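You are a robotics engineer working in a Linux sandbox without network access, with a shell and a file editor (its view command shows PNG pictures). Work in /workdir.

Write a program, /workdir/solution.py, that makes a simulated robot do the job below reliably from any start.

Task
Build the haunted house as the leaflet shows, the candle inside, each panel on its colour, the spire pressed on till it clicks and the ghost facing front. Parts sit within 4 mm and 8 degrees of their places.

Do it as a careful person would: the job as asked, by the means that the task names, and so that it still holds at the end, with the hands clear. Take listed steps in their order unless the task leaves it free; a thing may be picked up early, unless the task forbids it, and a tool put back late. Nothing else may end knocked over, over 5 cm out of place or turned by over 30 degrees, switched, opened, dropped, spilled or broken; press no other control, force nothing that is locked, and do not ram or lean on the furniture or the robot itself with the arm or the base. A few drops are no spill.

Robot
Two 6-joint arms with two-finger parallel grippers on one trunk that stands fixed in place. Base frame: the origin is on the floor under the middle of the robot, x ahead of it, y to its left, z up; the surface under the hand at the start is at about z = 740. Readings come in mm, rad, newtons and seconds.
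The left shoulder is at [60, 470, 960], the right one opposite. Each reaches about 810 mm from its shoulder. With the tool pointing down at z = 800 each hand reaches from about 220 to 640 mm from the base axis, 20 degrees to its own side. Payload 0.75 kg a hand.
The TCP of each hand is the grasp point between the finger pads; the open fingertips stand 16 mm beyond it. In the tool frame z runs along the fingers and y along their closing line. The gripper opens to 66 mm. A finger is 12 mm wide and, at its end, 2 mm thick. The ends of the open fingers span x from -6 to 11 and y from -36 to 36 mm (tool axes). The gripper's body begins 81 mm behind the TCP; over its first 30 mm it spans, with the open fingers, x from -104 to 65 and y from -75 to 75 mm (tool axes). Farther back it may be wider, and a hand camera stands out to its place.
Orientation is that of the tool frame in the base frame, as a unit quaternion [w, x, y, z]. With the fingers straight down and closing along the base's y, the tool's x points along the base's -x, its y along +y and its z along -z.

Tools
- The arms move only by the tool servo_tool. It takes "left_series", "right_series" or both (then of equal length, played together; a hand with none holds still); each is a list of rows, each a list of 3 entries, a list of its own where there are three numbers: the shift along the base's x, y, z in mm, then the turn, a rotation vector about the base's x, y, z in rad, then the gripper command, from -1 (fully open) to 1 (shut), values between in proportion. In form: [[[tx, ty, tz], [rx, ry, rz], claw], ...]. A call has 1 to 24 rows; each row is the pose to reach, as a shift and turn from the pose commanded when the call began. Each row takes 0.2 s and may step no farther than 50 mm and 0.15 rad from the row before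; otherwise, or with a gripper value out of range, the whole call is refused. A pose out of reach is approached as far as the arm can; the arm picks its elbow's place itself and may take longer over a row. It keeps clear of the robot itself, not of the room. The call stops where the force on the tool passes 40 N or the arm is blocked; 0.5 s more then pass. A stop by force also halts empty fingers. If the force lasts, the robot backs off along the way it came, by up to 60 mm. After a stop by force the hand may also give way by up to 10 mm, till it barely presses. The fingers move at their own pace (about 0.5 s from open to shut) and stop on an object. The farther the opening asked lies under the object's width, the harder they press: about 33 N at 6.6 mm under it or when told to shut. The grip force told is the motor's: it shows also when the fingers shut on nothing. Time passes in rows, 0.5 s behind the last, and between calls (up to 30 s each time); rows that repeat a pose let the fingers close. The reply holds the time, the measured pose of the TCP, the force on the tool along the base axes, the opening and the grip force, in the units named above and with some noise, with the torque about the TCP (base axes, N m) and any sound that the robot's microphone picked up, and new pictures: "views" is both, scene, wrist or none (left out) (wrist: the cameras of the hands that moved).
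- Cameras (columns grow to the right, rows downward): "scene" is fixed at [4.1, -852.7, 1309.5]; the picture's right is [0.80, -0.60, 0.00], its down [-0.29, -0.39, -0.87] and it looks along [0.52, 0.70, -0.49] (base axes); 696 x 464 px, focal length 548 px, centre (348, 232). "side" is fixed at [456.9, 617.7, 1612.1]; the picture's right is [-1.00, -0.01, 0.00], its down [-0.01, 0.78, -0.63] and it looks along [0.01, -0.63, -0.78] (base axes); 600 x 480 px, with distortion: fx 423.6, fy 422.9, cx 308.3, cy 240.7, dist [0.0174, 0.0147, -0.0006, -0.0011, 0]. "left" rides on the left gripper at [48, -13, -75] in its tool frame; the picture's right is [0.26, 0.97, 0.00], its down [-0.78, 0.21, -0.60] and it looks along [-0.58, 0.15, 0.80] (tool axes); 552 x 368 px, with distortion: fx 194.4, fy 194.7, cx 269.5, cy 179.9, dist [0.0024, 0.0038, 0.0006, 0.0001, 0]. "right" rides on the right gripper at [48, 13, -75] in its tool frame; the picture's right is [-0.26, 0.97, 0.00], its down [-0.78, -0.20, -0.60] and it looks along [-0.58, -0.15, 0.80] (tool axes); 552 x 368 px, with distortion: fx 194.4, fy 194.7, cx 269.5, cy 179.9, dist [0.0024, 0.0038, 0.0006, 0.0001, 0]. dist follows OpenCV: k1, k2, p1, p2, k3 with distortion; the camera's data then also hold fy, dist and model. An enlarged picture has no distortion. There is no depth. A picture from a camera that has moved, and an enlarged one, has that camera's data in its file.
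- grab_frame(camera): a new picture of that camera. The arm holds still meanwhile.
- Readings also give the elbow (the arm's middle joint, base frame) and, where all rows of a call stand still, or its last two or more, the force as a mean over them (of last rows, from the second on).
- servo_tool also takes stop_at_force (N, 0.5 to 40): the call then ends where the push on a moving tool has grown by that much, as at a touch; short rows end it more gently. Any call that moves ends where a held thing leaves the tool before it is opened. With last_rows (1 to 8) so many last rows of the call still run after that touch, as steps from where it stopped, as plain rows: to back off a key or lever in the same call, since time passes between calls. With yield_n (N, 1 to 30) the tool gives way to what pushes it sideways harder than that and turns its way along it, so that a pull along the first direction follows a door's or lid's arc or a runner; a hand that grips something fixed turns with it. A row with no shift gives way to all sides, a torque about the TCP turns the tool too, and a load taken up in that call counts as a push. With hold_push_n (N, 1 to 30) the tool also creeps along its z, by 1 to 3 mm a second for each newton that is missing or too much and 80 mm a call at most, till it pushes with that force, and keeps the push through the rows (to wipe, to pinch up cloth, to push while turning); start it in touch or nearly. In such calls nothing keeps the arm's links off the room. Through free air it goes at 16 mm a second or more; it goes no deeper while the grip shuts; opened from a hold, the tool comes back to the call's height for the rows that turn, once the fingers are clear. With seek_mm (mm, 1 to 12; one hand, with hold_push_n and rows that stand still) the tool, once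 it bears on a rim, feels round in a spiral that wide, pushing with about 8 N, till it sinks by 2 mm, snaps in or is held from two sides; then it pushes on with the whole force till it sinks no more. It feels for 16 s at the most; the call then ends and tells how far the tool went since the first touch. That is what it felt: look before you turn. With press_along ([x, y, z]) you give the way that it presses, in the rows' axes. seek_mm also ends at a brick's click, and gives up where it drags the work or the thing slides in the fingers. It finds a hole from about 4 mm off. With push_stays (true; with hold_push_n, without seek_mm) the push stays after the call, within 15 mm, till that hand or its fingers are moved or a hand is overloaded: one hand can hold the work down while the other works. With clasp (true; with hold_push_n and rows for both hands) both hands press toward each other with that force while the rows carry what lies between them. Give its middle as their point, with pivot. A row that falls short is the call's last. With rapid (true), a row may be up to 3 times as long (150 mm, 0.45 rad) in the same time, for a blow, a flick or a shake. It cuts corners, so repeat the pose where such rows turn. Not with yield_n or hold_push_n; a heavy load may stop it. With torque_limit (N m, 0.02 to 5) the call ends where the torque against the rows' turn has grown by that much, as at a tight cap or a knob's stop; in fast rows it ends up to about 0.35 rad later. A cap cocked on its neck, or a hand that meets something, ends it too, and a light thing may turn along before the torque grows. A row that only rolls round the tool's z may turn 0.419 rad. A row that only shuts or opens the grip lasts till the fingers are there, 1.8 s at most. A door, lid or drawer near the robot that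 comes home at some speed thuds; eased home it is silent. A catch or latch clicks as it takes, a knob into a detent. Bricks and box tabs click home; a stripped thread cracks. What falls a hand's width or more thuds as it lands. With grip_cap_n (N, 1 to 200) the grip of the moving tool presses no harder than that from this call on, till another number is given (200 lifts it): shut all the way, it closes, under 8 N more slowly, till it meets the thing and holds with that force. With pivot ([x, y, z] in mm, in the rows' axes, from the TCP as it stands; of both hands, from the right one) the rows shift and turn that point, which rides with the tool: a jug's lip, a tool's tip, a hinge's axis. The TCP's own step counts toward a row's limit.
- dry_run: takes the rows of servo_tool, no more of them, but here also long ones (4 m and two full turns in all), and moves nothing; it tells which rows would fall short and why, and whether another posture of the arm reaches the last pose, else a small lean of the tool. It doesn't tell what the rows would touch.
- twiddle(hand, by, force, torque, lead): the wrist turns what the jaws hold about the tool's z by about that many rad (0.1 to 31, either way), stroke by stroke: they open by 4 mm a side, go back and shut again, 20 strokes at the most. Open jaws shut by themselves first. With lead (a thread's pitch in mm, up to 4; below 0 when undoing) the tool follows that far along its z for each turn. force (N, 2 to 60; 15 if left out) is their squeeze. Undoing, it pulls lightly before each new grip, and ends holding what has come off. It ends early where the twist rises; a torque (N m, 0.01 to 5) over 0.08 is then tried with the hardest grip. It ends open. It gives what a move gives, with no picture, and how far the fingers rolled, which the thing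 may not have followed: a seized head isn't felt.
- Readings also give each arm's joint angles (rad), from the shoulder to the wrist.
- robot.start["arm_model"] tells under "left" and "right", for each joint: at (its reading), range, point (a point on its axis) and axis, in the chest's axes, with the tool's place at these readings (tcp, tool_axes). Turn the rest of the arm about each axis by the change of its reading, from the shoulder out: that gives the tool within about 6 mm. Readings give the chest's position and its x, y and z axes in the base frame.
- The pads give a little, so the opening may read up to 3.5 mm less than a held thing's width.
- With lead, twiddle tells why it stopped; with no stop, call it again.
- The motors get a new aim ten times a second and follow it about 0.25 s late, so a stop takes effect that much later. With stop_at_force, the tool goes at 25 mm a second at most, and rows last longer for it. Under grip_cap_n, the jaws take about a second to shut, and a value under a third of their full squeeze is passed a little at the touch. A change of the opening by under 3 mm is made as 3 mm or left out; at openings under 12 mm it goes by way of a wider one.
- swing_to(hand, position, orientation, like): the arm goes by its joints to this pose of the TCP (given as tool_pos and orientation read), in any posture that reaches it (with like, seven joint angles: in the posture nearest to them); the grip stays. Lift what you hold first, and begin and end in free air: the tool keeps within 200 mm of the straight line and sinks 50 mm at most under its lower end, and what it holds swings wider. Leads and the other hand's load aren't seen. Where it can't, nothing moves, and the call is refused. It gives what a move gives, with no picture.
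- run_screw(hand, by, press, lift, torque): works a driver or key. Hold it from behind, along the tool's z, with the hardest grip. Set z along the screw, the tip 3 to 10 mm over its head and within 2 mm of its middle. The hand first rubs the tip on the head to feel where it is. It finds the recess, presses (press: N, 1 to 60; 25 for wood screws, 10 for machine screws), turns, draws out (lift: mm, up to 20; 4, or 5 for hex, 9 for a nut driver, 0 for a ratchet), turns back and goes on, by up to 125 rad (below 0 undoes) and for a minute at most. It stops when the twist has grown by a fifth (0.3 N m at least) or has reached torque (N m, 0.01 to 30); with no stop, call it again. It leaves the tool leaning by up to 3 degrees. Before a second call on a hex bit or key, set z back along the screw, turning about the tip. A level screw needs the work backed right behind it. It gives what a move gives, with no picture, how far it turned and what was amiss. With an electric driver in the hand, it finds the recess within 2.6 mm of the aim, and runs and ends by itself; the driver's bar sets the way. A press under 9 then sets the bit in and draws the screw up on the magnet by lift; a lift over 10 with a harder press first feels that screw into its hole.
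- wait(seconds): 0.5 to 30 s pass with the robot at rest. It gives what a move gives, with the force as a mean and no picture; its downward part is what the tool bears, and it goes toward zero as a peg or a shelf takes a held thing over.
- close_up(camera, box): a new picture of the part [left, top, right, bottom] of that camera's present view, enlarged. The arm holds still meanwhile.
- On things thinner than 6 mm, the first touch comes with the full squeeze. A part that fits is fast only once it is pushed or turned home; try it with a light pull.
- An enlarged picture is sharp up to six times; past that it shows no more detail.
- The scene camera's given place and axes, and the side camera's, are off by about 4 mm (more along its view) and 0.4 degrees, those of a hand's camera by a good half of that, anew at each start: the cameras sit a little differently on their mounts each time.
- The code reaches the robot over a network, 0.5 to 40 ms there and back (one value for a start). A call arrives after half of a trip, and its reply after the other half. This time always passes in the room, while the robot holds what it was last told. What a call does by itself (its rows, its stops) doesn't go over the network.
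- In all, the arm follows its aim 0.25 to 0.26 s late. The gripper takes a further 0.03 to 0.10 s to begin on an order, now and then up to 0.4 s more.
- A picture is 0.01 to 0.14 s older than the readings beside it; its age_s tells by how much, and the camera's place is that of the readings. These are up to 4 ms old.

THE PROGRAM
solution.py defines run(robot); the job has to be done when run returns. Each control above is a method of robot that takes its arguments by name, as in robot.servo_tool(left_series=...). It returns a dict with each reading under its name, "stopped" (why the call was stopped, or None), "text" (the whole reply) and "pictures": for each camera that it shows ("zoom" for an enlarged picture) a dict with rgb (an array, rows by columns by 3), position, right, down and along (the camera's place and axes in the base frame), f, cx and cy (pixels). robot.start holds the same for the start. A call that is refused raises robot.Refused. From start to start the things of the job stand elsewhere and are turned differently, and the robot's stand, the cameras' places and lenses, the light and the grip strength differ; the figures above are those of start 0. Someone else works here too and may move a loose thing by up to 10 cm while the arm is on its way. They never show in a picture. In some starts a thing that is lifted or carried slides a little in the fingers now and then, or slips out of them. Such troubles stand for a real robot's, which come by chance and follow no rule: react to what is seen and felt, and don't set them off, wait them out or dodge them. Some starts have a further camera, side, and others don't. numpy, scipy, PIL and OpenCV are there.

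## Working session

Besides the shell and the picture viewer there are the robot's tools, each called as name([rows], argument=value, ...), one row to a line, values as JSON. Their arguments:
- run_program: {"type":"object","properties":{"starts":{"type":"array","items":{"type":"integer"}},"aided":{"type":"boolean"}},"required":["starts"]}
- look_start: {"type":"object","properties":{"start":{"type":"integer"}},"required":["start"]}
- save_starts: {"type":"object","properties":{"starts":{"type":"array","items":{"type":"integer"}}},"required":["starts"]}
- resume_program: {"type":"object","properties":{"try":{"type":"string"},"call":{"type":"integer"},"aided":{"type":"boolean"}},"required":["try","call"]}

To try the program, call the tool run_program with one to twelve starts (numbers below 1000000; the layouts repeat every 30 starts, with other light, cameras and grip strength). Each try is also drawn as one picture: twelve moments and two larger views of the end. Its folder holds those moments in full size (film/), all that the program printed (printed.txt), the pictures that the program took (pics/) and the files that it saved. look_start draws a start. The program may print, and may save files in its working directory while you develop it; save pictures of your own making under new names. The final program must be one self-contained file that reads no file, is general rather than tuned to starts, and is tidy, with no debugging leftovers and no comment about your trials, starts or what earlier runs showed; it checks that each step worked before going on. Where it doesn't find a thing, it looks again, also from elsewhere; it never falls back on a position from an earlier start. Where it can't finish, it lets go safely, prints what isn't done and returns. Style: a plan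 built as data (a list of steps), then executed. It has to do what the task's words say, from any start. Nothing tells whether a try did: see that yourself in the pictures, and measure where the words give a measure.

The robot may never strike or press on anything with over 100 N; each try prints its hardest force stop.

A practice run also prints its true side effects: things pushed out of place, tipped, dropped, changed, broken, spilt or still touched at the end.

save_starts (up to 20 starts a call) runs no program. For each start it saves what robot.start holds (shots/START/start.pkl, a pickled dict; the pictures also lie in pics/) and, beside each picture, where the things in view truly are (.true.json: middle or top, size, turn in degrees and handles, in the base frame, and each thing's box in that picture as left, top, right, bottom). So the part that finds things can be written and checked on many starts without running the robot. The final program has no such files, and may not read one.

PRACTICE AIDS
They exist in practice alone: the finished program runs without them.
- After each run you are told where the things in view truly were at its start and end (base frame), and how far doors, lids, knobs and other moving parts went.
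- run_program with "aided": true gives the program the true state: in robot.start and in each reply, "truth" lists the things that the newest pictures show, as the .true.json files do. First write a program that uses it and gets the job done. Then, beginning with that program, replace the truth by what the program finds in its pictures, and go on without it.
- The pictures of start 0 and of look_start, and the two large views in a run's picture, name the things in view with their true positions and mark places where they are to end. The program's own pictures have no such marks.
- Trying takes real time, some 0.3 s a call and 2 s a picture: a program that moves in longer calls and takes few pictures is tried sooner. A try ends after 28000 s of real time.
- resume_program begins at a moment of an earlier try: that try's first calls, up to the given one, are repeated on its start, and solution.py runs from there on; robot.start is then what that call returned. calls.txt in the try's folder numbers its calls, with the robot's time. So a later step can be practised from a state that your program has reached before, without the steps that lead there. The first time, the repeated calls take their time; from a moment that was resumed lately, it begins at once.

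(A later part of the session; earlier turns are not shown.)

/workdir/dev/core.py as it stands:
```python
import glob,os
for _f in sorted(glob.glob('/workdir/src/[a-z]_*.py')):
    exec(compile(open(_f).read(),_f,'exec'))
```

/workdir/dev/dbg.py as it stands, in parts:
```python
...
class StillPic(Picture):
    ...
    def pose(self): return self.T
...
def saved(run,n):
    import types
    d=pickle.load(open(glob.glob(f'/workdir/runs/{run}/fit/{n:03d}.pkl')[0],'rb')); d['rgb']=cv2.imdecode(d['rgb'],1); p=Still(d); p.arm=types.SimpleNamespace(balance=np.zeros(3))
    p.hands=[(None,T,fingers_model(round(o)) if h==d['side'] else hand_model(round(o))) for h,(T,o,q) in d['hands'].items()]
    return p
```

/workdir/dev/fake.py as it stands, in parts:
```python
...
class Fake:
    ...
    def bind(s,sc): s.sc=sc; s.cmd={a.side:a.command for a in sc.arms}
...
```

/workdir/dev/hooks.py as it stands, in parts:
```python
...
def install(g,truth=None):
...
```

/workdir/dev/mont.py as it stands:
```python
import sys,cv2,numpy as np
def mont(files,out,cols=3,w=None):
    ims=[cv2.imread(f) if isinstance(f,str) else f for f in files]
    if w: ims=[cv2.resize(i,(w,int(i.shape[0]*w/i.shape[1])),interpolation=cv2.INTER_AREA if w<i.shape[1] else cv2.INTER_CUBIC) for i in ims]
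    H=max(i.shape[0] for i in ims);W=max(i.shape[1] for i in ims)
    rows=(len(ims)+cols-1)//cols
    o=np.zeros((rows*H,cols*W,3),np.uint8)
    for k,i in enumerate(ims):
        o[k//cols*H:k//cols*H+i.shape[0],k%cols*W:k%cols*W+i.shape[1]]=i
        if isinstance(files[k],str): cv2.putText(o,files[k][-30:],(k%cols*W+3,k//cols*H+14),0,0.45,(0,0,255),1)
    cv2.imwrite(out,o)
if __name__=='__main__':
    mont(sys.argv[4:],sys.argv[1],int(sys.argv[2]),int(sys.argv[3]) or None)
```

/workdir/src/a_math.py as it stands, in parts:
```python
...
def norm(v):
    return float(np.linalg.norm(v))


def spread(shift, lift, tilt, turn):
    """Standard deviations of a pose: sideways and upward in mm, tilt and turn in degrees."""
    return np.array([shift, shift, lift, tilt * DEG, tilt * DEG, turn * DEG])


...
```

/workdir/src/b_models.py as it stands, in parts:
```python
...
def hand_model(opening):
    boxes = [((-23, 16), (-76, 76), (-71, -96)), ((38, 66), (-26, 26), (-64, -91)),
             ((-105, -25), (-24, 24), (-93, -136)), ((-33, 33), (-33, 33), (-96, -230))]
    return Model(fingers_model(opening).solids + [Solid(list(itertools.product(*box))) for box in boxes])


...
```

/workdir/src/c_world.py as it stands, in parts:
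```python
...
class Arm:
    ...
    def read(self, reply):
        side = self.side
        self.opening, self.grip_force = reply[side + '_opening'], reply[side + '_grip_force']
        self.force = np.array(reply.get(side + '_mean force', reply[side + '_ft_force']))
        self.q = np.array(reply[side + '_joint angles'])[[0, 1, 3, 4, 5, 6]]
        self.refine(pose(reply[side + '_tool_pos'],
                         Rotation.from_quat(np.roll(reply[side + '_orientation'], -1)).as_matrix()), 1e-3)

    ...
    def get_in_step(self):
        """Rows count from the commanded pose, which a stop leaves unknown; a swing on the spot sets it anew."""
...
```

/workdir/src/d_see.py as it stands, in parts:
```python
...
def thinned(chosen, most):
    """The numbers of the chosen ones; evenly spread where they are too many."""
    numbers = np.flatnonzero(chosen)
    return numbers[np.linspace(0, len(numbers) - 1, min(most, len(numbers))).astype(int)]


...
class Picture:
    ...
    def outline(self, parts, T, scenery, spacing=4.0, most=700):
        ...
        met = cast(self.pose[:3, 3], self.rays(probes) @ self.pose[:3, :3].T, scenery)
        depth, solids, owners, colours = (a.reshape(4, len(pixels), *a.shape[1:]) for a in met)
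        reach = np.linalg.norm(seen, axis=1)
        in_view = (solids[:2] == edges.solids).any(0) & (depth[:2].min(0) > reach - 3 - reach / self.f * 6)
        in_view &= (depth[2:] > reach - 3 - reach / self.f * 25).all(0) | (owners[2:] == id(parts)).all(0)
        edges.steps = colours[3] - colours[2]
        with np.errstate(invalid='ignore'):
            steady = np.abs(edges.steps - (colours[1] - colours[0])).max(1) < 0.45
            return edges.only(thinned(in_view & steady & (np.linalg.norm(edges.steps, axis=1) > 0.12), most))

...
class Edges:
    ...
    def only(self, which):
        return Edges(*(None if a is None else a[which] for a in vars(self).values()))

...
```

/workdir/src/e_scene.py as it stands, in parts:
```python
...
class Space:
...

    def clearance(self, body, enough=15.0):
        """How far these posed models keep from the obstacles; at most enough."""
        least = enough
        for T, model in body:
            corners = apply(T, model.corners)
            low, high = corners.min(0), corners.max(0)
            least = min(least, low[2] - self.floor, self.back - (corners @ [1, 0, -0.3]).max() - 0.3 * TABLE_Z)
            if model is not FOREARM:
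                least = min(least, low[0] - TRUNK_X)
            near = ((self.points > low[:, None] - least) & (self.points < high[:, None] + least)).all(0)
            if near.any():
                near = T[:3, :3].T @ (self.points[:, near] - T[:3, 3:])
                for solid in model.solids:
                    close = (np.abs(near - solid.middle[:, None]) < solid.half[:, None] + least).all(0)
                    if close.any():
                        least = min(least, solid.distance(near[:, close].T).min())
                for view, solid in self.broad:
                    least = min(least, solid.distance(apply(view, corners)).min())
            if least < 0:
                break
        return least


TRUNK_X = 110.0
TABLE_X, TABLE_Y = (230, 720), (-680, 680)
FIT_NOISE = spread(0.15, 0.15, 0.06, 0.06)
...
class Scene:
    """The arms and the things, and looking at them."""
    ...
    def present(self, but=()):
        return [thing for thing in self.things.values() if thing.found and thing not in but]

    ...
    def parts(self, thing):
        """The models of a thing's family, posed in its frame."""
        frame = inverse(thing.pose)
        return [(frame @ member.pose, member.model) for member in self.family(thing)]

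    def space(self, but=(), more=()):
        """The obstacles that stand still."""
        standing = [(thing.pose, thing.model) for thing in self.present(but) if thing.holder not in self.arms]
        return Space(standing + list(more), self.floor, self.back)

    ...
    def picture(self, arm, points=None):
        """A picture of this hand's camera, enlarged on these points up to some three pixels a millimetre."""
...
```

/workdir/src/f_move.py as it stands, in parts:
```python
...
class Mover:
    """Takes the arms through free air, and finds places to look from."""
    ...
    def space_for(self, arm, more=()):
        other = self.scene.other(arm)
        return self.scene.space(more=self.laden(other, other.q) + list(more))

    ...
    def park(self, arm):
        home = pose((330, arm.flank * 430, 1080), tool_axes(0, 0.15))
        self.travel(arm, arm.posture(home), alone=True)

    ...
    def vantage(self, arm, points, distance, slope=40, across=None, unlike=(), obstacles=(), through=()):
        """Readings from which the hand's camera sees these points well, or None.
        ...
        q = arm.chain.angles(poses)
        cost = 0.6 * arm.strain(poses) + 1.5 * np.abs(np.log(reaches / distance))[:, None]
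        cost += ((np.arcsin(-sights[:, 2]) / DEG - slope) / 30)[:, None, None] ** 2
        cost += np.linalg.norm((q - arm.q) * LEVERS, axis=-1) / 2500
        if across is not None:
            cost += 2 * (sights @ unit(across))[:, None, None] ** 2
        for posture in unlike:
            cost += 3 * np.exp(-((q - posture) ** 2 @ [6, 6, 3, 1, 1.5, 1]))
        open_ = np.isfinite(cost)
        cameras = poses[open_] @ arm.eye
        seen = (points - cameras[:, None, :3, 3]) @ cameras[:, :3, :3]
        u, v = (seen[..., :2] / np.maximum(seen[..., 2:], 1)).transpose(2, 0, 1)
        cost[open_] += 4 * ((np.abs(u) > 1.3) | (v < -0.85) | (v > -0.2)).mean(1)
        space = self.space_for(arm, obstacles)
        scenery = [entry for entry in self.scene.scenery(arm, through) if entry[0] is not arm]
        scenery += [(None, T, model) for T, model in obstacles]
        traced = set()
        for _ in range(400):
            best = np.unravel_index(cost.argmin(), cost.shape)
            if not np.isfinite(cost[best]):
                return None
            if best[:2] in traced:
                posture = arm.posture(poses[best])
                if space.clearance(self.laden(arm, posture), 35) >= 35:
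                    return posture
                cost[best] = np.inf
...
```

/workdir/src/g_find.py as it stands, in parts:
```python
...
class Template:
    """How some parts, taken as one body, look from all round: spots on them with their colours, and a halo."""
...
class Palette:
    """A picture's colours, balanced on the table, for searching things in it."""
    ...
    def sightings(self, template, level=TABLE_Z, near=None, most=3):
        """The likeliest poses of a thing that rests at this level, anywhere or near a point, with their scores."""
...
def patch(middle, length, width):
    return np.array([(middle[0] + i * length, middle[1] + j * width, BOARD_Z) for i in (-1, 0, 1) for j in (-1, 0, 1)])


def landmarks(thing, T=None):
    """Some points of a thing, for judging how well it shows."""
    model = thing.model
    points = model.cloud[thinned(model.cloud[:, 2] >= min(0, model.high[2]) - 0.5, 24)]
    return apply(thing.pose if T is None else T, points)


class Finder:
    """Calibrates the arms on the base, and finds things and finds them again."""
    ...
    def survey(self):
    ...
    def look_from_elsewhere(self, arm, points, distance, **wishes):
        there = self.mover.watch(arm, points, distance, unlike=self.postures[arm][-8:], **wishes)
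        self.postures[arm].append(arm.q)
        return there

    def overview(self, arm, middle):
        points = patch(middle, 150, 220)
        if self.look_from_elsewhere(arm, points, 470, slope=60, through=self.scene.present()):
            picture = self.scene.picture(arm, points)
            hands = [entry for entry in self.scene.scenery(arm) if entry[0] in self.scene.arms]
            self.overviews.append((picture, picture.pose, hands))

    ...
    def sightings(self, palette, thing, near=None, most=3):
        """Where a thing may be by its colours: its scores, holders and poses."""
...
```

```bash
cd /workdir && cat runs/014_start20/log.txt | cut -c1-150; cat dev/t19.py dev/t20.py; tail -3 runs/014_start20/printed.txt
```

```text
   6   p1 l base sh 0.96 n 196 su 16 [-6.5 25.2 12.2 -2.3  0.7 -4.9]
   6   p1 l base sh 0.33 n 50 su 0 [-11.   10.1 -13.3   1.4  -0.3  -0.8]
   6   p1 l base sh 0.26 n 36 su 0 [14.6 13.1 -7.3  1.1 -0.9  1.2]
   6   p1 l base sh 0.98 n 197 su 0 [ 0.5 -0.2  0.8  0.   0.2 -0.1]
   9   p2 l base sh 0.97 n 679 su 2 [-10.6  -2.5  -6.9   0.9   0.3  -0.4]
  11   p3 l base sh 1.00 n 700 su 3 [-1.8 -0.9  1.5 -0.1  0.4  0. ]
  14   p4 l base sh 0.86 n 603 su 1 [ 0.8 -0.2  1.1 -0.  -0.  -0. ]
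  16   p5 l base sh 1.00 n 699 su 2 [-0.8 -0.8  0.8 -0.   0.2 -0.1]
  18   p6 l base sh 0.97 n 633 su 1 [ 0.8  0.6  0.2 -0.   0.1  0.1]
  29   p10 r base sh 0.88 n 366 su 2 [-8.7  0.7  6.6  0.7 -0.3 -0.2]
  31   p11 r base sh 0.89 n 625 su 2 [ 2.2 -2.4 -3.7  0.2 -0.6 -0.6]
  33   p12 r base sh 0.92 n 644 su 2 [-0.  -0.1  1.  -0.3 -0.   0. ]
  36   p13 r base sh 0.84 n 590 su 0 [-0.2  0.3  0.3 -0.1 -0.   0.1]
  40   p14 r base sh 0.95 n 492 su 3 [ 1.3 -0.5 -0.3  0.2  0.2  0.1]
  43   p15 r base sh 0.97 n 677 su 1 [-0.4 -0.5  0.6  0.1  0.1  0. ]
  56   p19 r post rack sh 0.85 n 433 su 6 [ 3.  -1.6 -3.4 -0.2  0.1  0.8]
  56   p19 r post rack sh 0.54 n 270 su 10 [10.1 -4.2 -2.9 -0.3  0.2 12.4]
  56   p19 r post rack sh 0.55 n 263 su 12 [ -2.2   8.6  -3.1  -0.2   0.3 -17.3]
  56   p19 r post rack sh 0.88 n 492 su 1 [ 0.3  0.  -0.2 -0.  -0.1  0. ]
  56 search post rack True
  63   p20 l panel rack sh 0.68 n 361 su 10 [-1.5 -2.4 -3.9 -0.7 -0.7  2.7]
  63   p20 l panel rack sh 0.21 n 110 su 16 [21.2  9.7  0.2 -0.7 -0.3 13.1]
  63   p20 l panel rack sh 0.13 n 75 su 7 [ 8.7 -9.9  0.9  1.   0.4  9.3]
  63   p20 l panel rack sh 0.66 n 344 su 1 [ 0.3 -0.1 -0.4 -0.1 -0.1 -0. ]
  63 search panel rack True
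  67   p21 r roof sh 0.95 n 137 su 1 [ 1.1 -1.4 -0.2 -0.8 -0.1  1. ]
  67   p21 r roof sh 0.95 n 140 su 2 [ 4.6 -3.1 -0.2 -0.7 -0.1 -3.3]
  67   p21 r roof sh 0.06 n 11 su 1 [ 2.2 -7.5  0.2  0.1  0.1  0.9]
  67   p21 r roof sh 0.97 n 165 su 1 [ 0.2 -0.3 -0.2 -0.2 -0.1 -0.2]
  67 search roof True
  73   p22 l ceiling sh 0.82 n 209 su 6 [-1.7 10.8  1.9  0.2  0.   4.2]
  73   p22 l ceiling sh 0.84 n 213 su 6 [-6.7 -5.2  1.9  0.2  0.1 -7.8]
  73   p22 l ceiling sh 0.83 n 212 su 13 [11.  14.8  1.9  0.2  0.  13.1]
  73   p22 l ceiling sh 0.83 n 212 su 1 [-0.1  0.1  0.5  0.1  0.   0. ]
  73 search ceiling True
 111 search pumpkin False
 118   p35 l candle sh 0.63 n 84 su 0 [ 1.1  1.6 -0.2 -0.1  0.2 -2.8]
 118   p35 l candle sh 0.64 n 85 su 0 [-0.1 -0.2 -0.2  0.   0.1 -0.5]
 118 search candle True
 132   p36 r ghost sh 0.65 n 17 su 1 [ 6.5 -0.4  0.4  0.  -0.1 -3.6]
 132   p36 r ghost sh 0.65 n 17 su 1 [ 6.2 -0.9  0.4  0.  -0.1 -3.1]
 132   p36 r ghost sh 0.70 n 26 su 0 [-1.2  1.2  0.2  0.1 -0.1  0.1]
 132   p36 r ghost sh 0.69 n 27 su 0 [-0.2 -0.1  0.2 -0.  -0.  -0.3]
 132 search ghost True
from dbg import *
from lay import *
from mont import mont
import sys,types
K=kit(); ims=[]; res={}
names=['base','post rack','panel rack','roof','ceiling','candle','pumpkin','ghost']
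TP={n:Template([(np.eye(4),K[n])]+[(pose(v),K[c]) for c,v in RACKED.get(n,{}).items()]) for n in names}
for s in (1,4,6,7,10,20,26,29):
    P=true_poses(s)
    if 'ghost' not in P: P['ghost']=pose(named(s,'ghost')[0]['centre'])@pose(-K['ghost'].middle)
    L=pickle.load(open(f'/workdir/runs/013_start{s}/log.pkl','rb'))
    for k,d in enumerate(L):
        if d['name']=='cal': continue
        p=Still(d); p.arm=types.SimpleNamespace(balance=np.zeros(3))
        hs=[(None,T,fingers_model(20) if h==d['side'] else hand_model(20)) for h,(T,o) in d['hands'].items()]
        im=draw(p,[],1)
        for n in names:
            if n in names[:6]: pal=Palette(p,hs+[(None,P[c],K[c]) for m in names[:names.index(n)] for c in [m,*RACKED.get(m,{})]])
            parts=TP[n]
            t1=time.time(); F=pal.sightings(parts,most=4); sp=Space([(P[c],K[c]) for m in names[:min(5,names.index(n))] for c in [m,*RACKED.get(m,{})]],700); F=[f for f in F if sp.clearance([(f[1],K[n])])>-8]; dt=time.time()-t1
            vis=None
            if n in P:
                r,c,sh=pal.lookup(apply(inverse(p.pose)@P[n],K[n].cloud)); vis=(sh>-8).mean() if not(n=='ghost' and s in(6,7,10)) else 0
            for j,(sc,T) in enumerate(F):
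                e=norm(apply(T,K[n].middle)[:2]-apply(P[n],K[n].middle)[:2]) if n in P else -1
                a=abs((yaw_of(T)-yaw_of(P[n])+np.pi/max(K[n].turns,1))%(2*np.pi/max(K[n].turns,1))-np.pi/max(K[n].turns,1))/DEG if n in P and K[n].turns else 0
                res.setdefault(n,[]).append((s,k,j,sc,e,a,-1 if vis is None else vis,dt))
                if j==0 and sc>0.15: wire(im,p,T,K[n].solids[:1],k=1); cv2.putText(im,'%s %.2f'%(n[:4],sc),tuple(p.pixels(apply(inverse(p.pose)@T,np.zeros(3))).astype(int).clip(0,600)),0,.45,(0,0,255),1)
            if not F: res.setdefault(n,[]).append((s,k,0,-1,999,0,-1 if vis is None else vis,dt))
        ims.append(im[:230])
for n,r in res.items():
    r=np.array(r); good=(r[:,4]<22)&(r[:,5]<15); top=r[:,2]==0; v=r[:,6]>0.8
    print(n,'visible',(top&v).sum(),'top ok',(top&v&good).sum(),'later',(~top&v&good).sum(),'true scores',np.percentile(r[good&v,3],[0,10,50]) if (good&v).any() else '','false',np.percentile(r[~good,3],[50,90,100]) if (~good).any() else np.sort(r[top,3])[::5],'err',np.percentile(r[good&v][:,4:6],90,axis=0) if (good&v).any() else '','t %.2f'%r[:,7].mean(),[tuple(x[:2].astype(int).tolist()) for x in r[top&v&~good]])
for n,r in res.items():
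    r=np.array(r); good=(r[:,4]<22)&(r[:,5]<15)
    print(n,' '.join('%d:%.2f/%.2f'%(s,r[(r[:,0]==s)&good,3].max(initial=-1),r[(r[:,0]==s)&~good,3].max(initial=-1)) for s in np.unique(r[:,0])))
pickle.dump(ims,open('/tmp/ims.pkl','wb'))
from dbg import *
K=kit()
p=saved('014_start20',18); r=p.rays(np.array([[201.,40]]))[0]@p.pose[:3,:3].T; print(p.pose[:3,3]+r*(760-p.pose[2,3])/r[2])
pal=Palette(p,p.pose,p.hands); print(pal.sightings(Template([(np.eye(4),K['pumpkin'])]))[:1])
print(np.exp(p.log[20:60:10,185:215:10]-p.arm.balance).reshape(-1,3)-14, pal.likeness(log_colour(RIND))[20:60:10,185:215:10])
132 s; base [415 -79 762] 176; post rack [ 520 -380  750] -84; panel rack [487 190 750] -88; roof [ 346 -383  775] 0; ceiling [292 385 784] -20; pumpkin MISSING; candle [354 167 767] 4; ghost [ 588 -538  773] -3 0
```

```bash
cd /workdir && cat > dev/t21.py <<'E'
from fake import *
rb=Fake(20); sc=Scene(rb); rb.bind(sc); mv=Mover(sc); fi=Finder(sc,mv)
p=saved('014_start20',23)
for n,T in p.d['things'].items():
    t=sc.things[n]
    if t.holder is None: t.put(None,T,spread(1,1,1,1))
for a in sc.arms: a.get_in_step(); mv.park(a)
th=sc.things['pumpkin']
for k in (7,8,9,16,17,18,23,24,25,26):
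    p=saved('014_start20',k)
    known=[(o,o.pose,o.model) for o in sc.present()]
    pal=Palette(p,p.pose,p.hands+known)
    print(k,[(round(s,2),T[:3,3].round()) for s,T in pal.sightings(Template(sc.parts(th)),most=3)],[(round(s,2)) for s,_,T in fi.sightings(pal,th)])
T=pose((231,-252,740))
print(mv.vantage(sc.arms[1],landmarks(th,T),220,slope=45))
E
cd dev && python t21.py
```

```text
7 [(np.float64(-0.06), array([528., 310., 740.]))] []
8 [] []
9 [(np.float64(0.11), array([ 249., -230.,  740.]))] [np.float64(0.11)]
16 [] []
17 [] []
18 [(np.float64(0.33), array([ 233., -252.,  740.])), (np.float64(0.18), array([ 235., -248.,  740.]))] [np.float64(0.33), np.float64(0.18)]
23 [] []
24 [] []
25 [] []
26 [(np.float64(-0.11), array([ 335., -203.,  740.]))] []
None
```

```bash
cd /workdir && python - <<'E'
import re
def sub(f,a,b,n=1):
    s=open(f).read(); assert s.count(a)>=1,(f,a); open(f,'w').write(s.replace(a,b) if n==0 else s.replace(a,b,n))
sub('src/f_move.py',"""        open_ = np.isfinite(cost)
        cameras = poses[open_] @ arm.eye
""","""        space = self.space_for(arm, obstacles)
        open_ = np.isfinite(cost)
        cost[open_] += np.where(space.leeway(poses[open_], hand_model(round(arm.opening))) > 35, 0, np.inf)
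        cameras = poses[open_] @ arm.eye
""")
sub('src/f_move.py',"""        space = self.space_for(arm, obstacles)
        scenery = [entry""","""        scenery = [entry""")
sub('src/e_scene.py',"""    def clearance(self, body, enough=15.0):""","""    def leeway(self, poses, model):
        \"\"\"How far a model in these poses keeps from the floor, the trunk and the leaflet.\"\"\"
        x, z = (poses[..., k, :3] @ model.corners.T + poses[..., k, 3:] for k in (0, 2))
        return np.minimum(np.minimum(z - self.floor, self.back - x + 0.3 * (z - TABLE_Z)),
                          np.inf if model is FOREARM else x - TRUNK_X).min(-1)

    def clearance(self, body, enough=15.0):""")
sub('src/e_scene.py',"""            least = min(least, low[2] - self.floor, self.back - (corners @ [1, 0, -0.3]).max() - 0.3 * TABLE_Z)
            if model is not FOREARM:
                least = min(least, low[0] - TRUNK_X)
""","""            least = min(least, self.leeway(T, model))
""")
sub('src/e_scene.py',"TABLE_X, TABLE_Y = (230, 720)","TABLE_X, TABLE_Y = (185, 740)")
sub('src/g_find.py',"points = patch(middle, 150, 220)\n        if self.look_from_elsewhere(arm, points, 470, slope=60, through=self.scene.present()):\n            picture = self.scene.picture(arm, points)",
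"if self.look_from_elsewhere(arm, patch(middle, 150, 220), 470, slope=60, through=self.scene.present()):\n            picture = self.scene.picture(arm, patch(middle, 190, 270))")
sub('src/d_see.py',"""            return edges.only(thinned(in_view & steady & (np.linalg.norm(edges.steps, axis=1) > 0.12), most))""",
"""            plain = (np.linalg.norm(edges.steps, axis=1) > 0.12) | (edges.steps.std(1) > 0.02)
            return edges.only(thinned(in_view & steady & plain, most))""")
E
cat > dev/sub.py <<'E'
def sub(f,a,b,n=1):
    f='/workdir/'+f; s=open(f).read(); assert s.count(a)>=1,(f,a); open(f,'w').write(s.replace(a,b) if n==0 else s.replace(a,b,n))
E
cd dev && python t21.py | tail -1
cat > ../solution.py <<'E'
import sys,time; sys.path.insert(0,'/workdir/dev')
import core,hooks
from dbg import *
def run(robot):
    wrap,L=hooks.install(vars(core))
    sc=Scene(robot); mv=Mover(sc); fi=Finder(sc,mv); t0=time.time()
    wrap(Finder,'search',lambda r,f,t,near=None:L('search',t.name,r))
    fi.survey()
    print(round(time.time()-t0),'s; missing',[t.name for t in sc.things.values() if not t.found],sc.things['ghost'].model.turns)
    pickle.dump({t.name:(t.pose,t.holder and t.holder.name,t.model.turns) for t in sc.present()},open('things.pkl','wb'))
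E
```

```text
[-0.12 -0.44  2.53  0.69  1.24 -1.99]
```

run_program(starts=[0,1,2,3,4,5,6,7,8,9])

```text
start 0: the program ran to its end; ended at 149 s after 64 calls; force stops 0; side effects: none; picture: runs/015_start0/film.png
truly, at the start (base frame, mm): haunted house base middle [445.0, -40.0, 761.0], turned -25.0 degrees; battery candle middle [304.0, 161.0, 767.0], turned -84.0 degrees; corner post middle [587.0, -282.0, 810.0], turned -89.0 degrees; corner post middle [588.0, -340.0, 810.0], turned -89.0 degrees; corner post middle [590.0, -398.0, 810.0], turned -89.0 degrees; corner post middle [591.0, -456.0, 810.0], turned -89.0 degrees; door panel middle [546.0, 362.0, 795.0], turned -91.0 degrees; bat panel middle [450.0, 364.0, 795.0], turned -91.0 degrees; cat panel middle [594.0, 362.0, 795.0], turned -91.0 degrees; web panel middle [498.0, 363.0, 795.0], turned -91.0 degrees; ceiling plate middle [331.0, 291.0, 784.0], turned -96.0 degrees; house roof middle [353.0, -418.0, 775.0], turned 167.0 degrees; bare tree middle [595.0, 238.0, 811.0], turned -91.0 degrees; little ghost middle [579.0, -542.0, 773.0], turned -34.0 degrees; picket fence middle [451.0, 240.0, 773.0], turned -91.0 degrees; picket fence middle [523.0, 239.0, 773.0], turned -91.0 degrees
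truly, at the end (base frame, mm): haunted house base middle [445.0, -40.0, 761.0], turned -25.0 degrees; battery candle middle [304.0, 161.0, 767.0], turned -84.0 degrees; corner post middle [587.0, -282.0, 810.0], turned -89.0 degrees; corner post middle [588.0, -340.0, 810.0], turned -89.0 degrees; corner post middle [590.0, -398.0, 810.0], turned -89.0 degrees; corner post middle [591.0, -456.0, 810.0], turned -89.0 degrees; door panel middle [546.0, 362.0, 795.0], turned -91.0 degrees; bat panel middle [450.0, 364.0, 795.0], turned -91.0 degrees; cat panel middle [594.0, 362.0, 795.0], turned -91.0 degrees; web panel middle [498.0, 363.0, 795.0], turned -91.0 degrees; ceiling plate middle [331.0, 291.0, 784.0], turned -96.0 degrees; house roof middle [353.0, -418.0, 775.0], turned 167.0 degrees; bare tree middle [595.0, 238.0, 811.0], turned -91.0 degrees; little ghost middle [579.0, -542.0, 773.0], turned -34.0 degrees; picket fence middle [451.0, 240.0, 773.0], turned -91.0 degrees; picket fence middle [523.0, 239.0, 773.0], turned -91.0 degrees
122 s; missing [] 1

start 1: the program ran to its end; ended at 133 s after 57 calls; force stops 0; side effects: none; picture: runs/015_start1/film.png
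truly, at the start (base frame, mm): haunted house base middle [413.0, -73.0, 761.0], turned 88.0 degrees; battery candle middle [456.0, 117.0, 767.0], turned -112.0 degrees; corner post middle [627.0, -316.0, 810.0], turned -101.0 degrees; corner post middle [616.0, -373.0, 810.0], turned -101.0 degrees; corner post middle [605.0, -429.0, 810.0], turned -101.0 degrees; corner post middle [594.0, -486.0, 810.0], turned -101.0 degrees; door panel middle [627.0, 276.0, 795.0], turned -89.0 degrees; bat panel middle [531.0, 275.0, 795.0], turned -89.0 degrees; cat panel middle [675.0, 277.0, 795.0], turned -89.0 degrees; web panel middle [579.0, 276.0, 795.0], turned -89.0 degrees; ceiling plate middle [391.0, 416.0, 784.0], turned -93.0 degrees; house roof middle [380.0, -444.0, 775.0], turned -110.0 degrees; bare tree middle [679.0, 153.0, 811.0], turned -89.0 degrees; little ghost middle [523.0, -555.0, 754.0], turned 172.0 degrees; picket fence middle [535.0, 151.0, 773.0], turned -89.0 degrees; picket fence middle [607.0, 152.0, 773.0], turned -89.0 degrees
truly, at the end (base frame, mm): haunted house base middle [413.0, -73.0, 761.0], turned 88.0 degrees; battery candle middle [456.0, 117.0, 767.0], turned -112.0 degrees; corner post middle [627.0, -316.0, 810.0], turned -101.0 degrees; corner post middle [616.0, -373.0, 810.0], turned -101.0 degrees; corner post middle [605.0, -429.0, 810.0], turned -101.0 degrees; corner post middle [594.0, -486.0, 810.0], turned -101.0 degrees; door panel middle [627.0, 276.0, 795.0], turned -89.0 degrees; bat panel middle [531.0, 275.0, 795.0], turned -89.0 degrees; cat panel middle [675.0, 277.0, 795.0], turned -89.0 degrees; web panel middle [579.0, 276.0, 795.0], turned -89.0 degrees; ceiling plate middle [391.0, 416.0, 784.0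], turned -93.0 degrees; house roof middle [380.0, -444.0, 775.0], turned -110.0 degrees; bare tree middle [679.0, 153.0, 811.0], turned -89.0 degrees; little ghost middle [523.0, -555.0, 754.0], turned 172.0 degrees; picket fence middle [535.0, 151.0, 773.0], turned -89.0 degrees; picket fence middle [607.0, 152.0, 773.0], turned -89.0 degrees
113 s; missing [] 1

start 2: the program ran to its end; ended at 362 s after 151 calls; force stops 0; side effects: none; picture: runs/015_start2/film.png
truly, at the start (base frame, mm): haunted house base middle [447.0, -37.0, 761.0], turned -91.0 degrees; battery candle middle [328.0, 182.0, 767.0], turned 171.0 degrees; corner post middle [554.0, -246.0, 810.0], turned -86.0 degrees; corner post middle [558.0, -304.0, 810.0], turned -86.0 degrees; corner post middle [562.0, -362.0, 810.0], turned -86.0 degrees; corner post middle [566.0, -420.0, 810.0], turned -86.0 degrees; door panel middle [580.0, 396.0, 795.0], turned -102.0 degrees; bat panel middle [486.0, 416.0, 795.0], turned -102.0 degrees; cat panel middle [627.0, 387.0, 795.0], turned -102.0 degrees; web panel middle [533.0, 406.0, 795.0], turned -102.0 degrees; ceiling plate middle [334.0, 375.0, 784.0], turned -94.0 degrees; house roof middle [322.0, -397.0, 775.0], turned -168.0 degrees; bare tree middle [605.0, 265.0, 811.0], turned -102.0 degrees; little ghost middle [498.0, -395.0, 780.0], turned -86.0 degrees; picket fence middle [464.0, 294.0, 773.0], turned -102.0 degrees; picket fence middle [534.0, 279.0, 773.0], turned -102.0 degrees
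truly, at the end (base frame, mm): haunted house base middle [447.0, -37.0, 761.0], turned -91.0 degrees; battery candle middle [328.0, 182.0, 767.0], turned 171.0 degrees; corner post middle [554.0, -246.0, 810.0], turned -86.0 degrees; corner post middle [558.0, -304.0, 810.0], turned -86.0 degrees; corner post middle [562.0, -362.0, 810.0], turned -86.0 degrees; corner post middle [566.0, -420.0, 810.0], turned -86.0 degrees; door panel middle [580.0, 396.0, 795.0], turned -102.0 degrees; bat panel middle [486.0, 416.0, 795.0], turned -102.0 degrees; cat panel middle [627.0, 387.0, 795.0], turned -102.0 degrees; web panel middle [533.0, 406.0, 795.0], turned -102.0 degrees; ceiling plate middle [334.0, 375.0, 784.0], turned -94.0 degrees; house roof middle [322.0, -397.0, 775.0], turned -168.0 degrees; bare tree middle [605.0, 265.0, 811.0], turned -102.0 degrees; little ghost middle [498.0, -395.0, 780.0], turned -86.0 degrees; picket fence middle [464.0, 294.0, 773.0], turned -102.0 degrees; picket fence middle [534.0, 279.0, 773.0], turned -102.0 degrees
285 s; missing ['ghost'] 0

start 3: the program ran to its end; ended at 215 s after 86 calls; force stops 0; side effects: none; picture: runs/015_start3/film.png
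truly, at the start (base frame, mm): haunted house base middle [474.0, -57.0, 761.0], turned -70.0 degrees; battery candle middle [280.0, 124.0, 767.0], turned -93.0 degrees; corner post middle [601.0, -284.0, 810.0], turned -95.0 degrees; corner post middle [596.0, -342.0, 810.0], turned -95.0 degrees; corner post middle [590.0, -399.0, 810.0], turned -95.0 degrees; corner post middle [585.0, -457.0, 810.0], turned -95.0 degrees; door panel middle [565.0, 348.0, 795.0], turned -97.0 degrees; bat panel middle [470.0, 359.0, 795.0], turned -97.0 degrees; cat panel middle [613.0, 342.0, 795.0], turned -97.0 degrees; web panel middle [517.0, 353.0, 795.0], turned -97.0 degrees; ceiling plate middle [338.0, 343.0, 784.0], turned -3.0 degrees; house roof middle [370.0, -473.0, 775.0], turned 81.0 degrees; bare tree middle [601.0, 219.0, 811.0], turned -97.0 degrees; little ghost middle [514.0, -540.0, 773.0], turned -147.0 degrees; picket fence middle [458.0, 235.0, 773.0], turned -97.0 degrees; picket fence middle [529.0, 227.0, 773.0], turned -97.0 degrees
truly, at the end (base frame, mm): haunted house base middle [474.0, -57.0, 761.0], turned -70.0 degrees; battery candle middle [280.0, 124.0, 767.0], turned -93.0 degrees; corner post middle [601.0, -284.0, 810.0], turned -95.0 degrees; corner post middle [596.0, -342.0, 810.0], turned -95.0 degrees; corner post middle [590.0, -399.0, 810.0], turned -95.0 degrees; corner post middle [585.0, -457.0, 810.0], turned -95.0 degrees; door panel middle [565.0, 348.0, 795.0], turned -97.0 degrees; bat panel middle [470.0, 359.0, 795.0], turned -97.0 degrees; cat panel middle [613.0, 342.0, 795.0], turned -97.0 degrees; web panel middle [517.0, 353.0, 795.0], turned -97.0 degrees; ceiling plate middle [338.0, 343.0, 784.0], turned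 -3.0 degrees; house roof middle [370.0, -473.0, 775.0], turned 81.0 degrees; bare tree middle [601.0, 219.0, 811.0], turned -97.0 degrees; little ghost middle [514.0, -540.0, 773.0], turned -147.0 degrees; picket fence middle [458.0, 235.0, 773.0], turned -97.0 degrees; picket fence middle [529.0, 227.0, 773.0], turned -97.0 degrees
170 s; missing [] 1

start 4: the program ran to its end; ended at 170 s after 72 calls; force stops 0; side effects: none; picture: runs/015_start4/film.png
truly, at the start (base frame, mm): haunted house base middle [459.0, -9.0, 761.0], turned 84.0 degrees; battery candle middle [333.0, 218.0, 767.0], turned 50.0 degrees; corner post middle [632.0, -273.0, 810.0], turned -98.0 degrees; corner post middle [624.0, -330.0, 810.0], turned -98.0 degrees; corner post middle [615.0, -387.0, 810.0], turned -98.0 degrees; corner post middle [607.0, -445.0, 810.0], turned -98.0 degrees; door panel middle [573.0, 397.0, 795.0], turned -101.0 degrees; bat panel middle [479.0, 416.0, 795.0], turned -101.0 degrees; cat panel middle [621.0, 388.0, 795.0], turned -101.0 degrees; web panel middle [526.0, 406.0, 795.0], turned -101.0 degrees; ceiling plate middle [330.0, 358.0, 784.0], turned -103.0 degrees; house roof middle [408.0, -344.0, 775.0], turned -173.0 degrees; bare tree middle [599.0, 266.0, 811.0], turned -101.0 degrees; little ghost middle [513.0, -510.0, 754.0], turned -8.0 degrees; picket fence middle [458.0, 294.0, 773.0], turned -101.0 degrees; picket fence middle [528.0, 280.0, 773.0], turned -101.0 degrees
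truly, at the end (base frame, mm): haunted house base middle [459.0, -9.0, 761.0], turned 84.0 degrees; battery candle middle [333.0, 218.0, 767.0], turned 50.0 degrees; corner post middle [632.0, -273.0, 810.0], turned -98.0 degrees; corner post middle [624.0, -330.0, 810.0], turned -98.0 degrees; corner post middle [615.0, -387.0, 810.0], turned -98.0 degrees; corner post middle [607.0, -445.0, 810.0], turned -98.0 degrees; door panel middle [573.0, 397.0, 795.0], turned -101.0 degrees; bat panel middle [479.0, 416.0, 795.0], turned -101.0 degrees; cat panel middle [621.0, 388.0, 795.0], turned -101.0 degrees; web panel middle [526.0, 406.0, 795.0], turned -101.0 degrees; ceiling plate middle [330.0, 358.0, 784.0], turned -103.0 degrees; house roof middle [408.0, -344.0, 775.0], turned -173.0 degrees; bare tree middle [599.0, 266.0, 811.0], turned -101.0 degrees; little ghost middle [513.0, -510.0, 754.0], turned -8.0 degrees; picket fence middle [458.0, 294.0, 773.0], turned -101.0 degrees; picket fence middle [528.0, 280.0, 773.0], turned -101.0 degrees
134 s; missing [] 0

start 5: the program ran to its end; ended at 227 s after 93 calls; force stops 0; side effects: none; picture: runs/015_start5/film.png
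truly, at the start (base frame, mm): haunted house base middle [529.0, 35.0, 761.0], turned -104.0 degrees; battery candle middle [383.0, 261.0, 767.0], turned 61.0 degrees; corner post middle [620.0, -178.0, 810.0], turned -90.0 degrees; corner post middle [620.0, -236.0, 810.0], turned -90.0 degrees; corner post middle [620.0, -294.0, 810.0], turned -90.0 degrees; corner post middle [620.0, -352.0, 810.0], turned -90.0 degrees; door panel middle [591.0, 423.0, 795.0], turned -82.0 degrees; bat panel middle [496.0, 409.0, 795.0], turned -82.0 degrees; cat panel middle [638.0, 430.0, 795.0], turned -82.0 degrees; web panel middle [543.0, 416.0, 795.0], turned -82.0 degrees; ceiling plate middle [357.0, 403.0, 784.0], turned 178.0 degrees; house roof middle [401.0, -374.0, 775.0], turned -138.0 degrees; bare tree middle [659.0, 308.0, 811.0], turned -82.0 degrees; little ghost middle [578.0, -439.0, 773.0], turned 37.0 degrees; picket fence middle [516.0, 287.0, 773.0], turned -82.0 degrees; picket fence middle [587.0, 297.0, 773.0], turned -82.0 degrees
truly, at the end (base frame, mm): haunted house base middle [529.0, 35.0, 761.0], turned -104.0 degrees; battery candle middle [383.0, 261.0, 767.0], turned 61.0 degrees; corner post middle [620.0, -178.0, 810.0], turned -90.0 degrees; corner post middle [620.0, -236.0, 810.0], turned -90.0 degrees; corner post middle [620.0, -294.0, 810.0], turned -90.0 degrees; corner post middle [620.0, -352.0, 810.0], turned -90.0 degrees; door panel middle [591.0, 423.0, 795.0], turned -82.0 degrees; bat panel middle [496.0, 409.0, 795.0], turned -82.0 degrees; cat panel middle [638.0, 430.0, 795.0], turned -82.0 degrees; web panel middle [543.0, 416.0, 795.0], turned -82.0 degrees; ceiling plate middle [357.0, 403.0, 784.0], turned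 178.0 degrees; house roof middle [401.0, -374.0, 775.0], turned -138.0 degrees; bare tree middle [659.0, 308.0, 811.0], turned -82.0 degrees; little ghost middle [578.0, -439.0, 773.0], turned 37.0 degrees; picket fence middle [516.0, 287.0, 773.0], turned -82.0 degrees; picket fence middle [587.0, 297.0, 773.0], turned -82.0 degrees
168 s; missing [] 0

start 6: the program ran to its end; ended at 232 s after 95 calls; force stops 0; side effects: none; picture: runs/015_start6/film.png
truly, at the start (base frame, mm): haunted house base middle [486.0, -90.0, 761.0], turned -78.0 degrees; battery candle middle [325.0, 113.0, 767.0], turned -28.0 degrees; corner post middle [624.0, -375.0, 810.0], turned -100.0 degrees; corner post middle [615.0, -432.0, 810.0], turned -100.0 degrees; corner post middle [605.0, -489.0, 810.0], turned -100.0 degrees; corner post middle [595.0, -546.0, 810.0], turned -100.0 degrees; door panel middle [568.0, 301.0, 795.0], turned -89.0 degrees; bat panel middle [472.0, 298.0, 795.0], turned -89.0 degrees; cat panel middle [616.0, 302.0, 795.0], turned -89.0 degrees; web panel middle [520.0, 299.0, 795.0], turned -89.0 degrees; ceiling plate middle [328.0, 243.0, 784.0], turned -80.0 degrees; house roof middle [373.0, -427.0, 775.0], turned -111.0 degrees; bare tree middle [621.0, 178.0, 811.0], turned -89.0 degrees; little ghost middle [534.0, -506.0, 780.0], turned -100.0 degrees; picket fence middle [477.0, 175.0, 773.0], turned -89.0 degrees; picket fence middle [549.0, 176.0, 773.0], turned -89.0 degrees
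truly, at the end (base frame, mm): haunted house base middle [486.0, -90.0, 761.0], turned -78.0 degrees; battery candle middle [325.0, 113.0, 767.0], turned -28.0 degrees; corner post middle [624.0, -375.0, 810.0], turned -100.0 degrees; corner post middle [615.0, -432.0, 810.0], turned -100.0 degrees; corner post middle [605.0, -489.0, 810.0], turned -100.0 degrees; corner post middle [595.0, -546.0, 810.0], turned -100.0 degrees; door panel middle [568.0, 301.0, 795.0], turned -89.0 degrees; bat panel middle [472.0, 298.0, 795.0], turned -89.0 degrees; cat panel middle [616.0, 302.0, 795.0], turned -89.0 degrees; web panel middle [520.0, 299.0, 795.0], turned -89.0 degrees; ceiling plate middle [328.0, 243.0, 784.0], turned -80.0 degrees; house roof middle [373.0, -427.0, 775.0], turned -111.0 degrees; bare tree middle [621.0, 178.0, 811.0], turned -89.0 degrees; little ghost middle [534.0, -506.0, 780.0], turned -100.0 degrees; picket fence middle [477.0, 175.0, 773.0], turned -89.0 degrees; picket fence middle [549.0, 176.0, 773.0], turned -89.0 degrees
182 s; missing [] 1

start 7: the program ran to its end; ended at 221 s after 96 calls; force stops 0; side effects: none; picture: runs/015_start7/film.png
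truly, at the start (base frame, mm): haunted house base middle [423.0, 6.0, 761.0], turned 81.0 degrees; battery candle middle [311.0, 235.0, 767.0], turned 11.0 degrees; corner post middle [581.0, -215.0, 810.0], turned -75.0 degrees; corner post middle [596.0, -271.0, 810.0], turned -75.0 degrees; corner post middle [611.0, -327.0, 810.0], turned -75.0 degrees; corner post middle [626.0, -383.0, 810.0], turned -75.0 degrees; door panel middle [589.0, 371.0, 795.0], turned -93.0 degrees; bat panel middle [493.0, 376.0, 795.0], turned -93.0 degrees; cat panel middle [637.0, 368.0, 795.0], turned -93.0 degrees; web panel middle [541.0, 374.0, 795.0], turned -93.0 degrees; ceiling plate middle [356.0, 415.0, 784.0], turned -34.0 degrees; house roof middle [321.0, -391.0, 775.0], turned -91.0 degrees; bare tree middle [632.0, 244.0, 811.0], turned -93.0 degrees; little ghost middle [554.0, -372.0, 780.0], turned -75.0 degrees; picket fence middle [488.0, 253.0, 773.0], turned -93.0 degrees; picket fence middle [560.0, 248.0, 773.0], turned -93.0 degrees
truly, at the end (base frame, mm): haunted house base middle [423.0, 6.0, 761.0], turned 81.0 degrees; battery candle middle [311.0, 235.0, 767.0], turned 11.0 degrees; corner post middle [581.0, -215.0, 810.0], turned -75.0 degrees; corner post middle [596.0, -271.0, 810.0], turned -75.0 degrees; corner post middle [611.0, -327.0, 810.0], turned -75.0 degrees; corner post middle [626.0, -383.0, 810.0], turned -75.0 degrees; door panel middle [589.0, 371.0, 795.0], turned -93.0 degrees; bat panel middle [493.0, 376.0, 795.0], turned -93.0 degrees; cat panel middle [637.0, 368.0, 795.0], turned -93.0 degrees; web panel middle [541.0, 374.0, 795.0], turned -93.0 degrees; ceiling plate middle [356.0, 415.0, 784.0], turned -34.0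 degrees; house roof middle [321.0, -391.0, 775.0], turned -91.0 degrees; bare tree middle [632.0, 244.0, 811.0], turned -93.0 degrees; little ghost middle [554.0, -372.0, 780.0], turned -75.0 degrees; picket fence middle [488.0, 253.0, 773.0], turned -93.0 degrees; picket fence middle [560.0, 248.0, 773.0], turned -93.0 degrees
169 s; missing [] 0

start 8: the program ran to its end; ended at 203 s after 88 calls; force stops 0; side effects: none; picture: runs/015_start8/film.png
truly, at the start (base frame, mm): haunted house base middle [401.0, -45.0, 761.0], turned -2.0 degrees; battery candle middle [287.0, 132.0, 767.0], turned -107.0 degrees; corner post middle [577.0, -325.0, 810.0], turned -92.0 degrees; corner post middle [575.0, -383.0, 810.0], turned -92.0 degrees; corner post middle [572.0, -441.0, 810.0], turned -92.0 degrees; corner post middle [570.0, -499.0, 810.0], turned -92.0 degrees; door panel middle [557.0, 303.0, 795.0], turned -85.0 degrees; bat panel middle [462.0, 294.0, 795.0], turned -85.0 degrees; cat panel middle [605.0, 307.0, 795.0], turned -85.0 degrees; web panel middle [510.0, 298.0, 795.0], turned -85.0 degrees; ceiling plate middle [352.0, 385.0, 784.0], turned 93.0 degrees; house roof middle [372.0, -403.0, 775.0], turned 2.0 degrees; bare tree middle [618.0, 183.0, 811.0], turned -85.0 degrees; little ghost middle [504.0, -467.0, 780.0], turned -92.0 degrees; picket fence middle [475.0, 171.0, 773.0], turned -85.0 degrees; picket fence middle [546.0, 177.0, 773.0], turned -85.0 degrees
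truly, at the end (base frame, mm): haunted house base middle [401.0, -45.0, 761.0], turned -2.0 degrees; battery candle middle [287.0, 132.0, 767.0], turned -107.0 degrees; corner post middle [577.0, -325.0, 810.0], turned -92.0 degrees; corner post middle [575.0, -383.0, 810.0], turned -92.0 degrees; corner post middle [572.0, -441.0, 810.0], turned -92.0 degrees; corner post middle [570.0, -499.0, 810.0], turned -92.0 degrees; door panel middle [557.0, 303.0, 795.0], turned -85.0 degrees; bat panel middle [462.0, 294.0, 795.0], turned -85.0 degrees; cat panel middle [605.0, 307.0, 795.0], turned -85.0 degrees; web panel middle [510.0, 298.0, 795.0], turned -85.0 degrees; ceiling plate middle [352.0, 385.0, 784.0], turned 93.0 degrees; house roof middle [372.0, -403.0, 775.0], turned 2.0 degrees; bare tree middle [618.0, 183.0, 811.0], turned -85.0 degrees; little ghost middle [504.0, -467.0, 780.0], turned -92.0 degrees; picket fence middle [475.0, 171.0, 773.0], turned -85.0 degrees; picket fence middle [546.0, 177.0, 773.0], turned -85.0 degrees
162 s; missing [] 1

start 9: the program ran to its end; ended at 151 s after 61 calls; force stops 0; side effects: none; picture: runs/015_start9/film.png
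truly, at the start (base frame, mm): haunted house base middle [430.0, -14.0, 761.0], turned 176.0 degrees; battery candle middle [318.0, 169.0, 767.0], turned -89.0 degrees; corner post middle [521.0, -206.0, 810.0], turned -90.0 degrees; corner post middle [520.0, -264.0, 810.0], turned -90.0 degrees; corner post middle [520.0, -322.0, 810.0], turned -90.0 degrees; corner post middle [520.0, -380.0, 810.0], turned -90.0 degrees; door panel middle [506.0, 346.0, 795.0], turned -89.0 degrees; bat panel middle [410.0, 343.0, 795.0], turned -89.0 degrees; cat panel middle [554.0, 347.0, 795.0], turned -89.0 degrees; web panel middle [458.0, 344.0, 795.0], turned -89.0 degrees; ceiling plate middle [286.0, 366.0, 784.0], turned 84.0 degrees; house roof middle [316.0, -360.0, 775.0], turned -96.0 degrees; bare tree middle [560.0, 223.0, 811.0], turned -89.0 degrees; little ghost middle [519.0, -465.0, 773.0], turned -1.0 degrees; picket fence middle [416.0, 219.0, 773.0], turned -89.0 degrees; picket fence middle [488.0, 221.0, 773.0], turned -89.0 degrees
truly, at the end (base frame, mm): haunted house base middle [430.0, -14.0, 761.0], turned 176.0 degrees; battery candle middle [318.0, 169.0, 767.0], turned -89.0 degrees; corner post middle [521.0, -206.0, 810.0], turned -90.0 degrees; corner post middle [520.0, -264.0, 810.0], turned -90.0 degrees; corner post middle [520.0, -322.0, 810.0], turned -90.0 degrees; corner post middle [520.0, -380.0, 810.0], turned -90.0 degrees; door panel middle [506.0, 346.0, 795.0], turned -89.0 degrees; bat panel middle [410.0, 343.0, 795.0], turned -89.0 degrees; cat panel middle [554.0, 347.0, 795.0], turned -89.0 degrees; web panel middle [458.0, 344.0, 795.0], turned -89.0 degrees; ceiling plate middle [286.0, 366.0, 784.0], turned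 84.0 degrees; house roof middle [316.0, -360.0, 775.0], turned -96.0 degrees; bare tree middle [560.0, 223.0, 811.0], turned -89.0 degrees; little ghost middle [519.0, -465.0, 773.0], turned -1.0 degrees; picket fence middle [416.0, 219.0, 773.0], turned -89.0 degrees; picket fence middle [488.0, 221.0, 773.0], turned -89.0 degrees
126 s; missing [] 1
```

```bash
cd /workdir && for s in 0 1 2 3 4 5 6 7 8 9; do echo "== $s: $(grep -c ghost runs/015_start$s/log.txt) $(grep -c pumpkin runs/015_start$s/log.txt) $(grep search runs/015_start$s/log.txt | awk '{printf "%s %s; ",$1,$3}')"; done; grep ghost runs/015_start2/log.txt | cut -c1-100 | head -20
```

```text
== 0: 9 5 73 post; 81 panel; 86 roof; 93 ceiling; 97 pumpkin; 110 candle; 122 ghost; 
== 1: 6 5 78 post; 87 panel; 92 roof; 98 ceiling; 103 pumpkin; 107 candle; 113 ghost; 
== 2: 32 4 74 post; 84 panel; 90 roof; 95 ceiling; 99 pumpkin; 170 candle; 285 ghost; 
== 3: 6 5 80 post; 88 panel; 93 roof; 99 ceiling; 103 pumpkin; 155 candle; 170 ghost; 
== 4: 23 5 72 post; 82 panel; 87 roof; 92 ceiling; 96 pumpkin; 103 candle; 133 ghost; 
== 5: 23 5 81 post; 89 panel; 94 roof; 101 ceiling; 104 pumpkin; 130 candle; 167 ghost; 
== 6: 35 4 69 post; 80 panel; 86 roof; 91 ceiling; 96 pumpkin; 103 candle; 182 ghost; 
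== 7: 24 5 72 post; 78 panel; 84 roof; 90 ceiling; 93 pumpkin; 98 candle; 168 ghost; 
== 8: 35 4 67 post; 76 panel; 80 roof; 86 ceiling; 90 pumpkin; 95 candle; 161 ghost; 
== 9: 6 4 77 post; 84 panel; 91 roof; 96 ceiling; 101 pumpkin; 116 candle; 126 ghost; 
 186   p42 l ghost sh 0.32 n 13 su 1 [ 0.7 -5.1  0.4 -0.1 -0.   4.4]
 186   p42 l ghost sh 0.25 n 16 su 5 [ 1.9 14.7 -0.5 -0.1  0.   4.7]
 186   p42 l ghost sh 0.16 n 8 su 1 [-3.9 -5.1  0.  -0.   0.  -2.9]
 189   p43 l ghost sh 0.31 n 14 su 2 [ 6.6 -3.5  0.4 -0.2 -0.   5.5]
 189   p43 l ghost sh 0.18 n 8 su 0 [ 2.   4.1  0.   0.  -0.   1.1]
 189   p43 l ghost sh 0.31 n 14 su 2 [ 6.6 -3.4  0.4 -0.2 -0.   5.5]
 193   p44 l ghost sh 0.18 n 9 su 2 [-3.5  9.2 -0.4 -0.1 -0.   4.5]
 193   p44 l ghost sh 0.27 n 11 su 7 [ 7.7 11.7  0.1  0.1 -0.  11.2]
 193   p44 l ghost sh 0.07 n 4 su 13 [ 14.3 -18.4   1.1  -0.2   0.    9.8]
 200   p45 l ghost sh 0.22 n 12 su 11 [-12.9 -17.7   0.3   0.1   0.    3.7]
 200   p45 l ghost sh 0.23 n 9 su 2 [ 5.7  4.2 -0.   0.  -0.1  6.9]
 200   p45 l ghost sh 0.33 n 18 su 6 [  3.5 -14.5   0.6   0.1  -0.    8.1]
 203   p46 l ghost sh 0.33 n 16 su 1 [ 4.  -0.8  0.1 -0.1 -0.   5.6]
 203   p46 l ghost sh 0.13 n 7 su 4 [ 7.8 10.8 -0.3  0.1 -0.1  3.8]
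 203   p46 l ghost sh 0.46 n 16 su 0 [ 1.4 -1.8  0.2 -0.1 -0.   2.4]
 207   p47 l ghost sh 0.25 n 9 su 2 [ 7.5  3.4  0.2  0.1 -0.  -0.8]
 207   p47 l ghost sh 0.41 n 16 su 2 [  0.7 -10.9   0.3  -0.1  -0.   -0.2]
 207   p47 l ghost sh 0.26 n 14 su 2 [ 5.6  8.8 -0.  -0.1 -0.   2.3]
 213   p48 l ghost sh 0.16 n 10 su 4 [12.5 -3.5  0.6 -0.   0.  -2.7]
 213   p48 l ghost sh 0.20 n 9 su 10 [ 2.7 19.9  0.4  0.1 -0.2  9.8]
```

```bash
cd /workdir && grep ghost runs/015_start2/log.txt | cut -c1-100 | tail -12; grep candle runs/015_start2/log.txt | cut -c1-60 | head -30 | awk '{printf "%s %s %s %s | ",$2,$3,$6,$8}'; python dev/mont.py v/a.jpg 4 480 runs/015_start2/fit/0{19,23,24,25,26,30,42,45,50,51,52,53}.jpg
```

```text
 213   p48 l ghost sh 0.27 n 9 su 2 [ 7.3 -3.9  0.2  0.  -0.1 -2.3]
 216   p49 r ghost sh 0.58 n 29 su 0 [-0.8 -2.   0.1 -0.1 -0.1  0.2]
 233   p54 l ghost sh 0.36 n 17 su 3 [ 6.9  6.5  0.4 -0.1 -0.   7.9]
 233   p54 l ghost sh 0.50 n 26 su 3 [ 9.5 -3.   0.7 -0.2 -0.1  7. ]
 233   p54 l ghost sh 0.41 n 21 su 3 [ 7.7 -2.6  0.4 -0.2 -0.   8.8]
 250   p57 r ghost sh 0.18 n 11 su 1 [ 4.1 -1.5  0.1  0.1  0.  -6.2]
 250   p57 r ghost sh 0.30 n 17 su 6 [ 11.6   2.6   0.7   0.2   0.  -10.3]
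 250   p57 r ghost sh 0.25 n 13 su 1 [5.1 2.7 0.4 0.  0.1 1.3]
 260   p60 r ghost sh 0.32 n 19 su 2 [ 0.3 -8.1  0.3 -0.  -0.2  0.1]
 260   p60 r ghost sh 0.13 n 8 su 7 [19.6 -0.9 -0.3 -0.1 -0.2 -1.2]
 260   p60 r ghost sh 0.18 n 12 su 2 [ 8.4  4.8 -0.4  0.  -0.1 -1.1]
 285 search ghost False
p24 l 0.62 75 | p26 l 0.14 22 | p26 l 0.16 22 | p27 l 0.18 19 | p27 l 0.17 13 | p27 l 0.22 20 | p28 l 0.18 18 | p28 l 0.11 15 | p28 l 0.17 17 | p29 r 0.16 15 | p36 l 0.11 16 | p36 l 0.19 24 | p41 l 0.94 92 | p41 l 0.93 104 | search candle   | 
```

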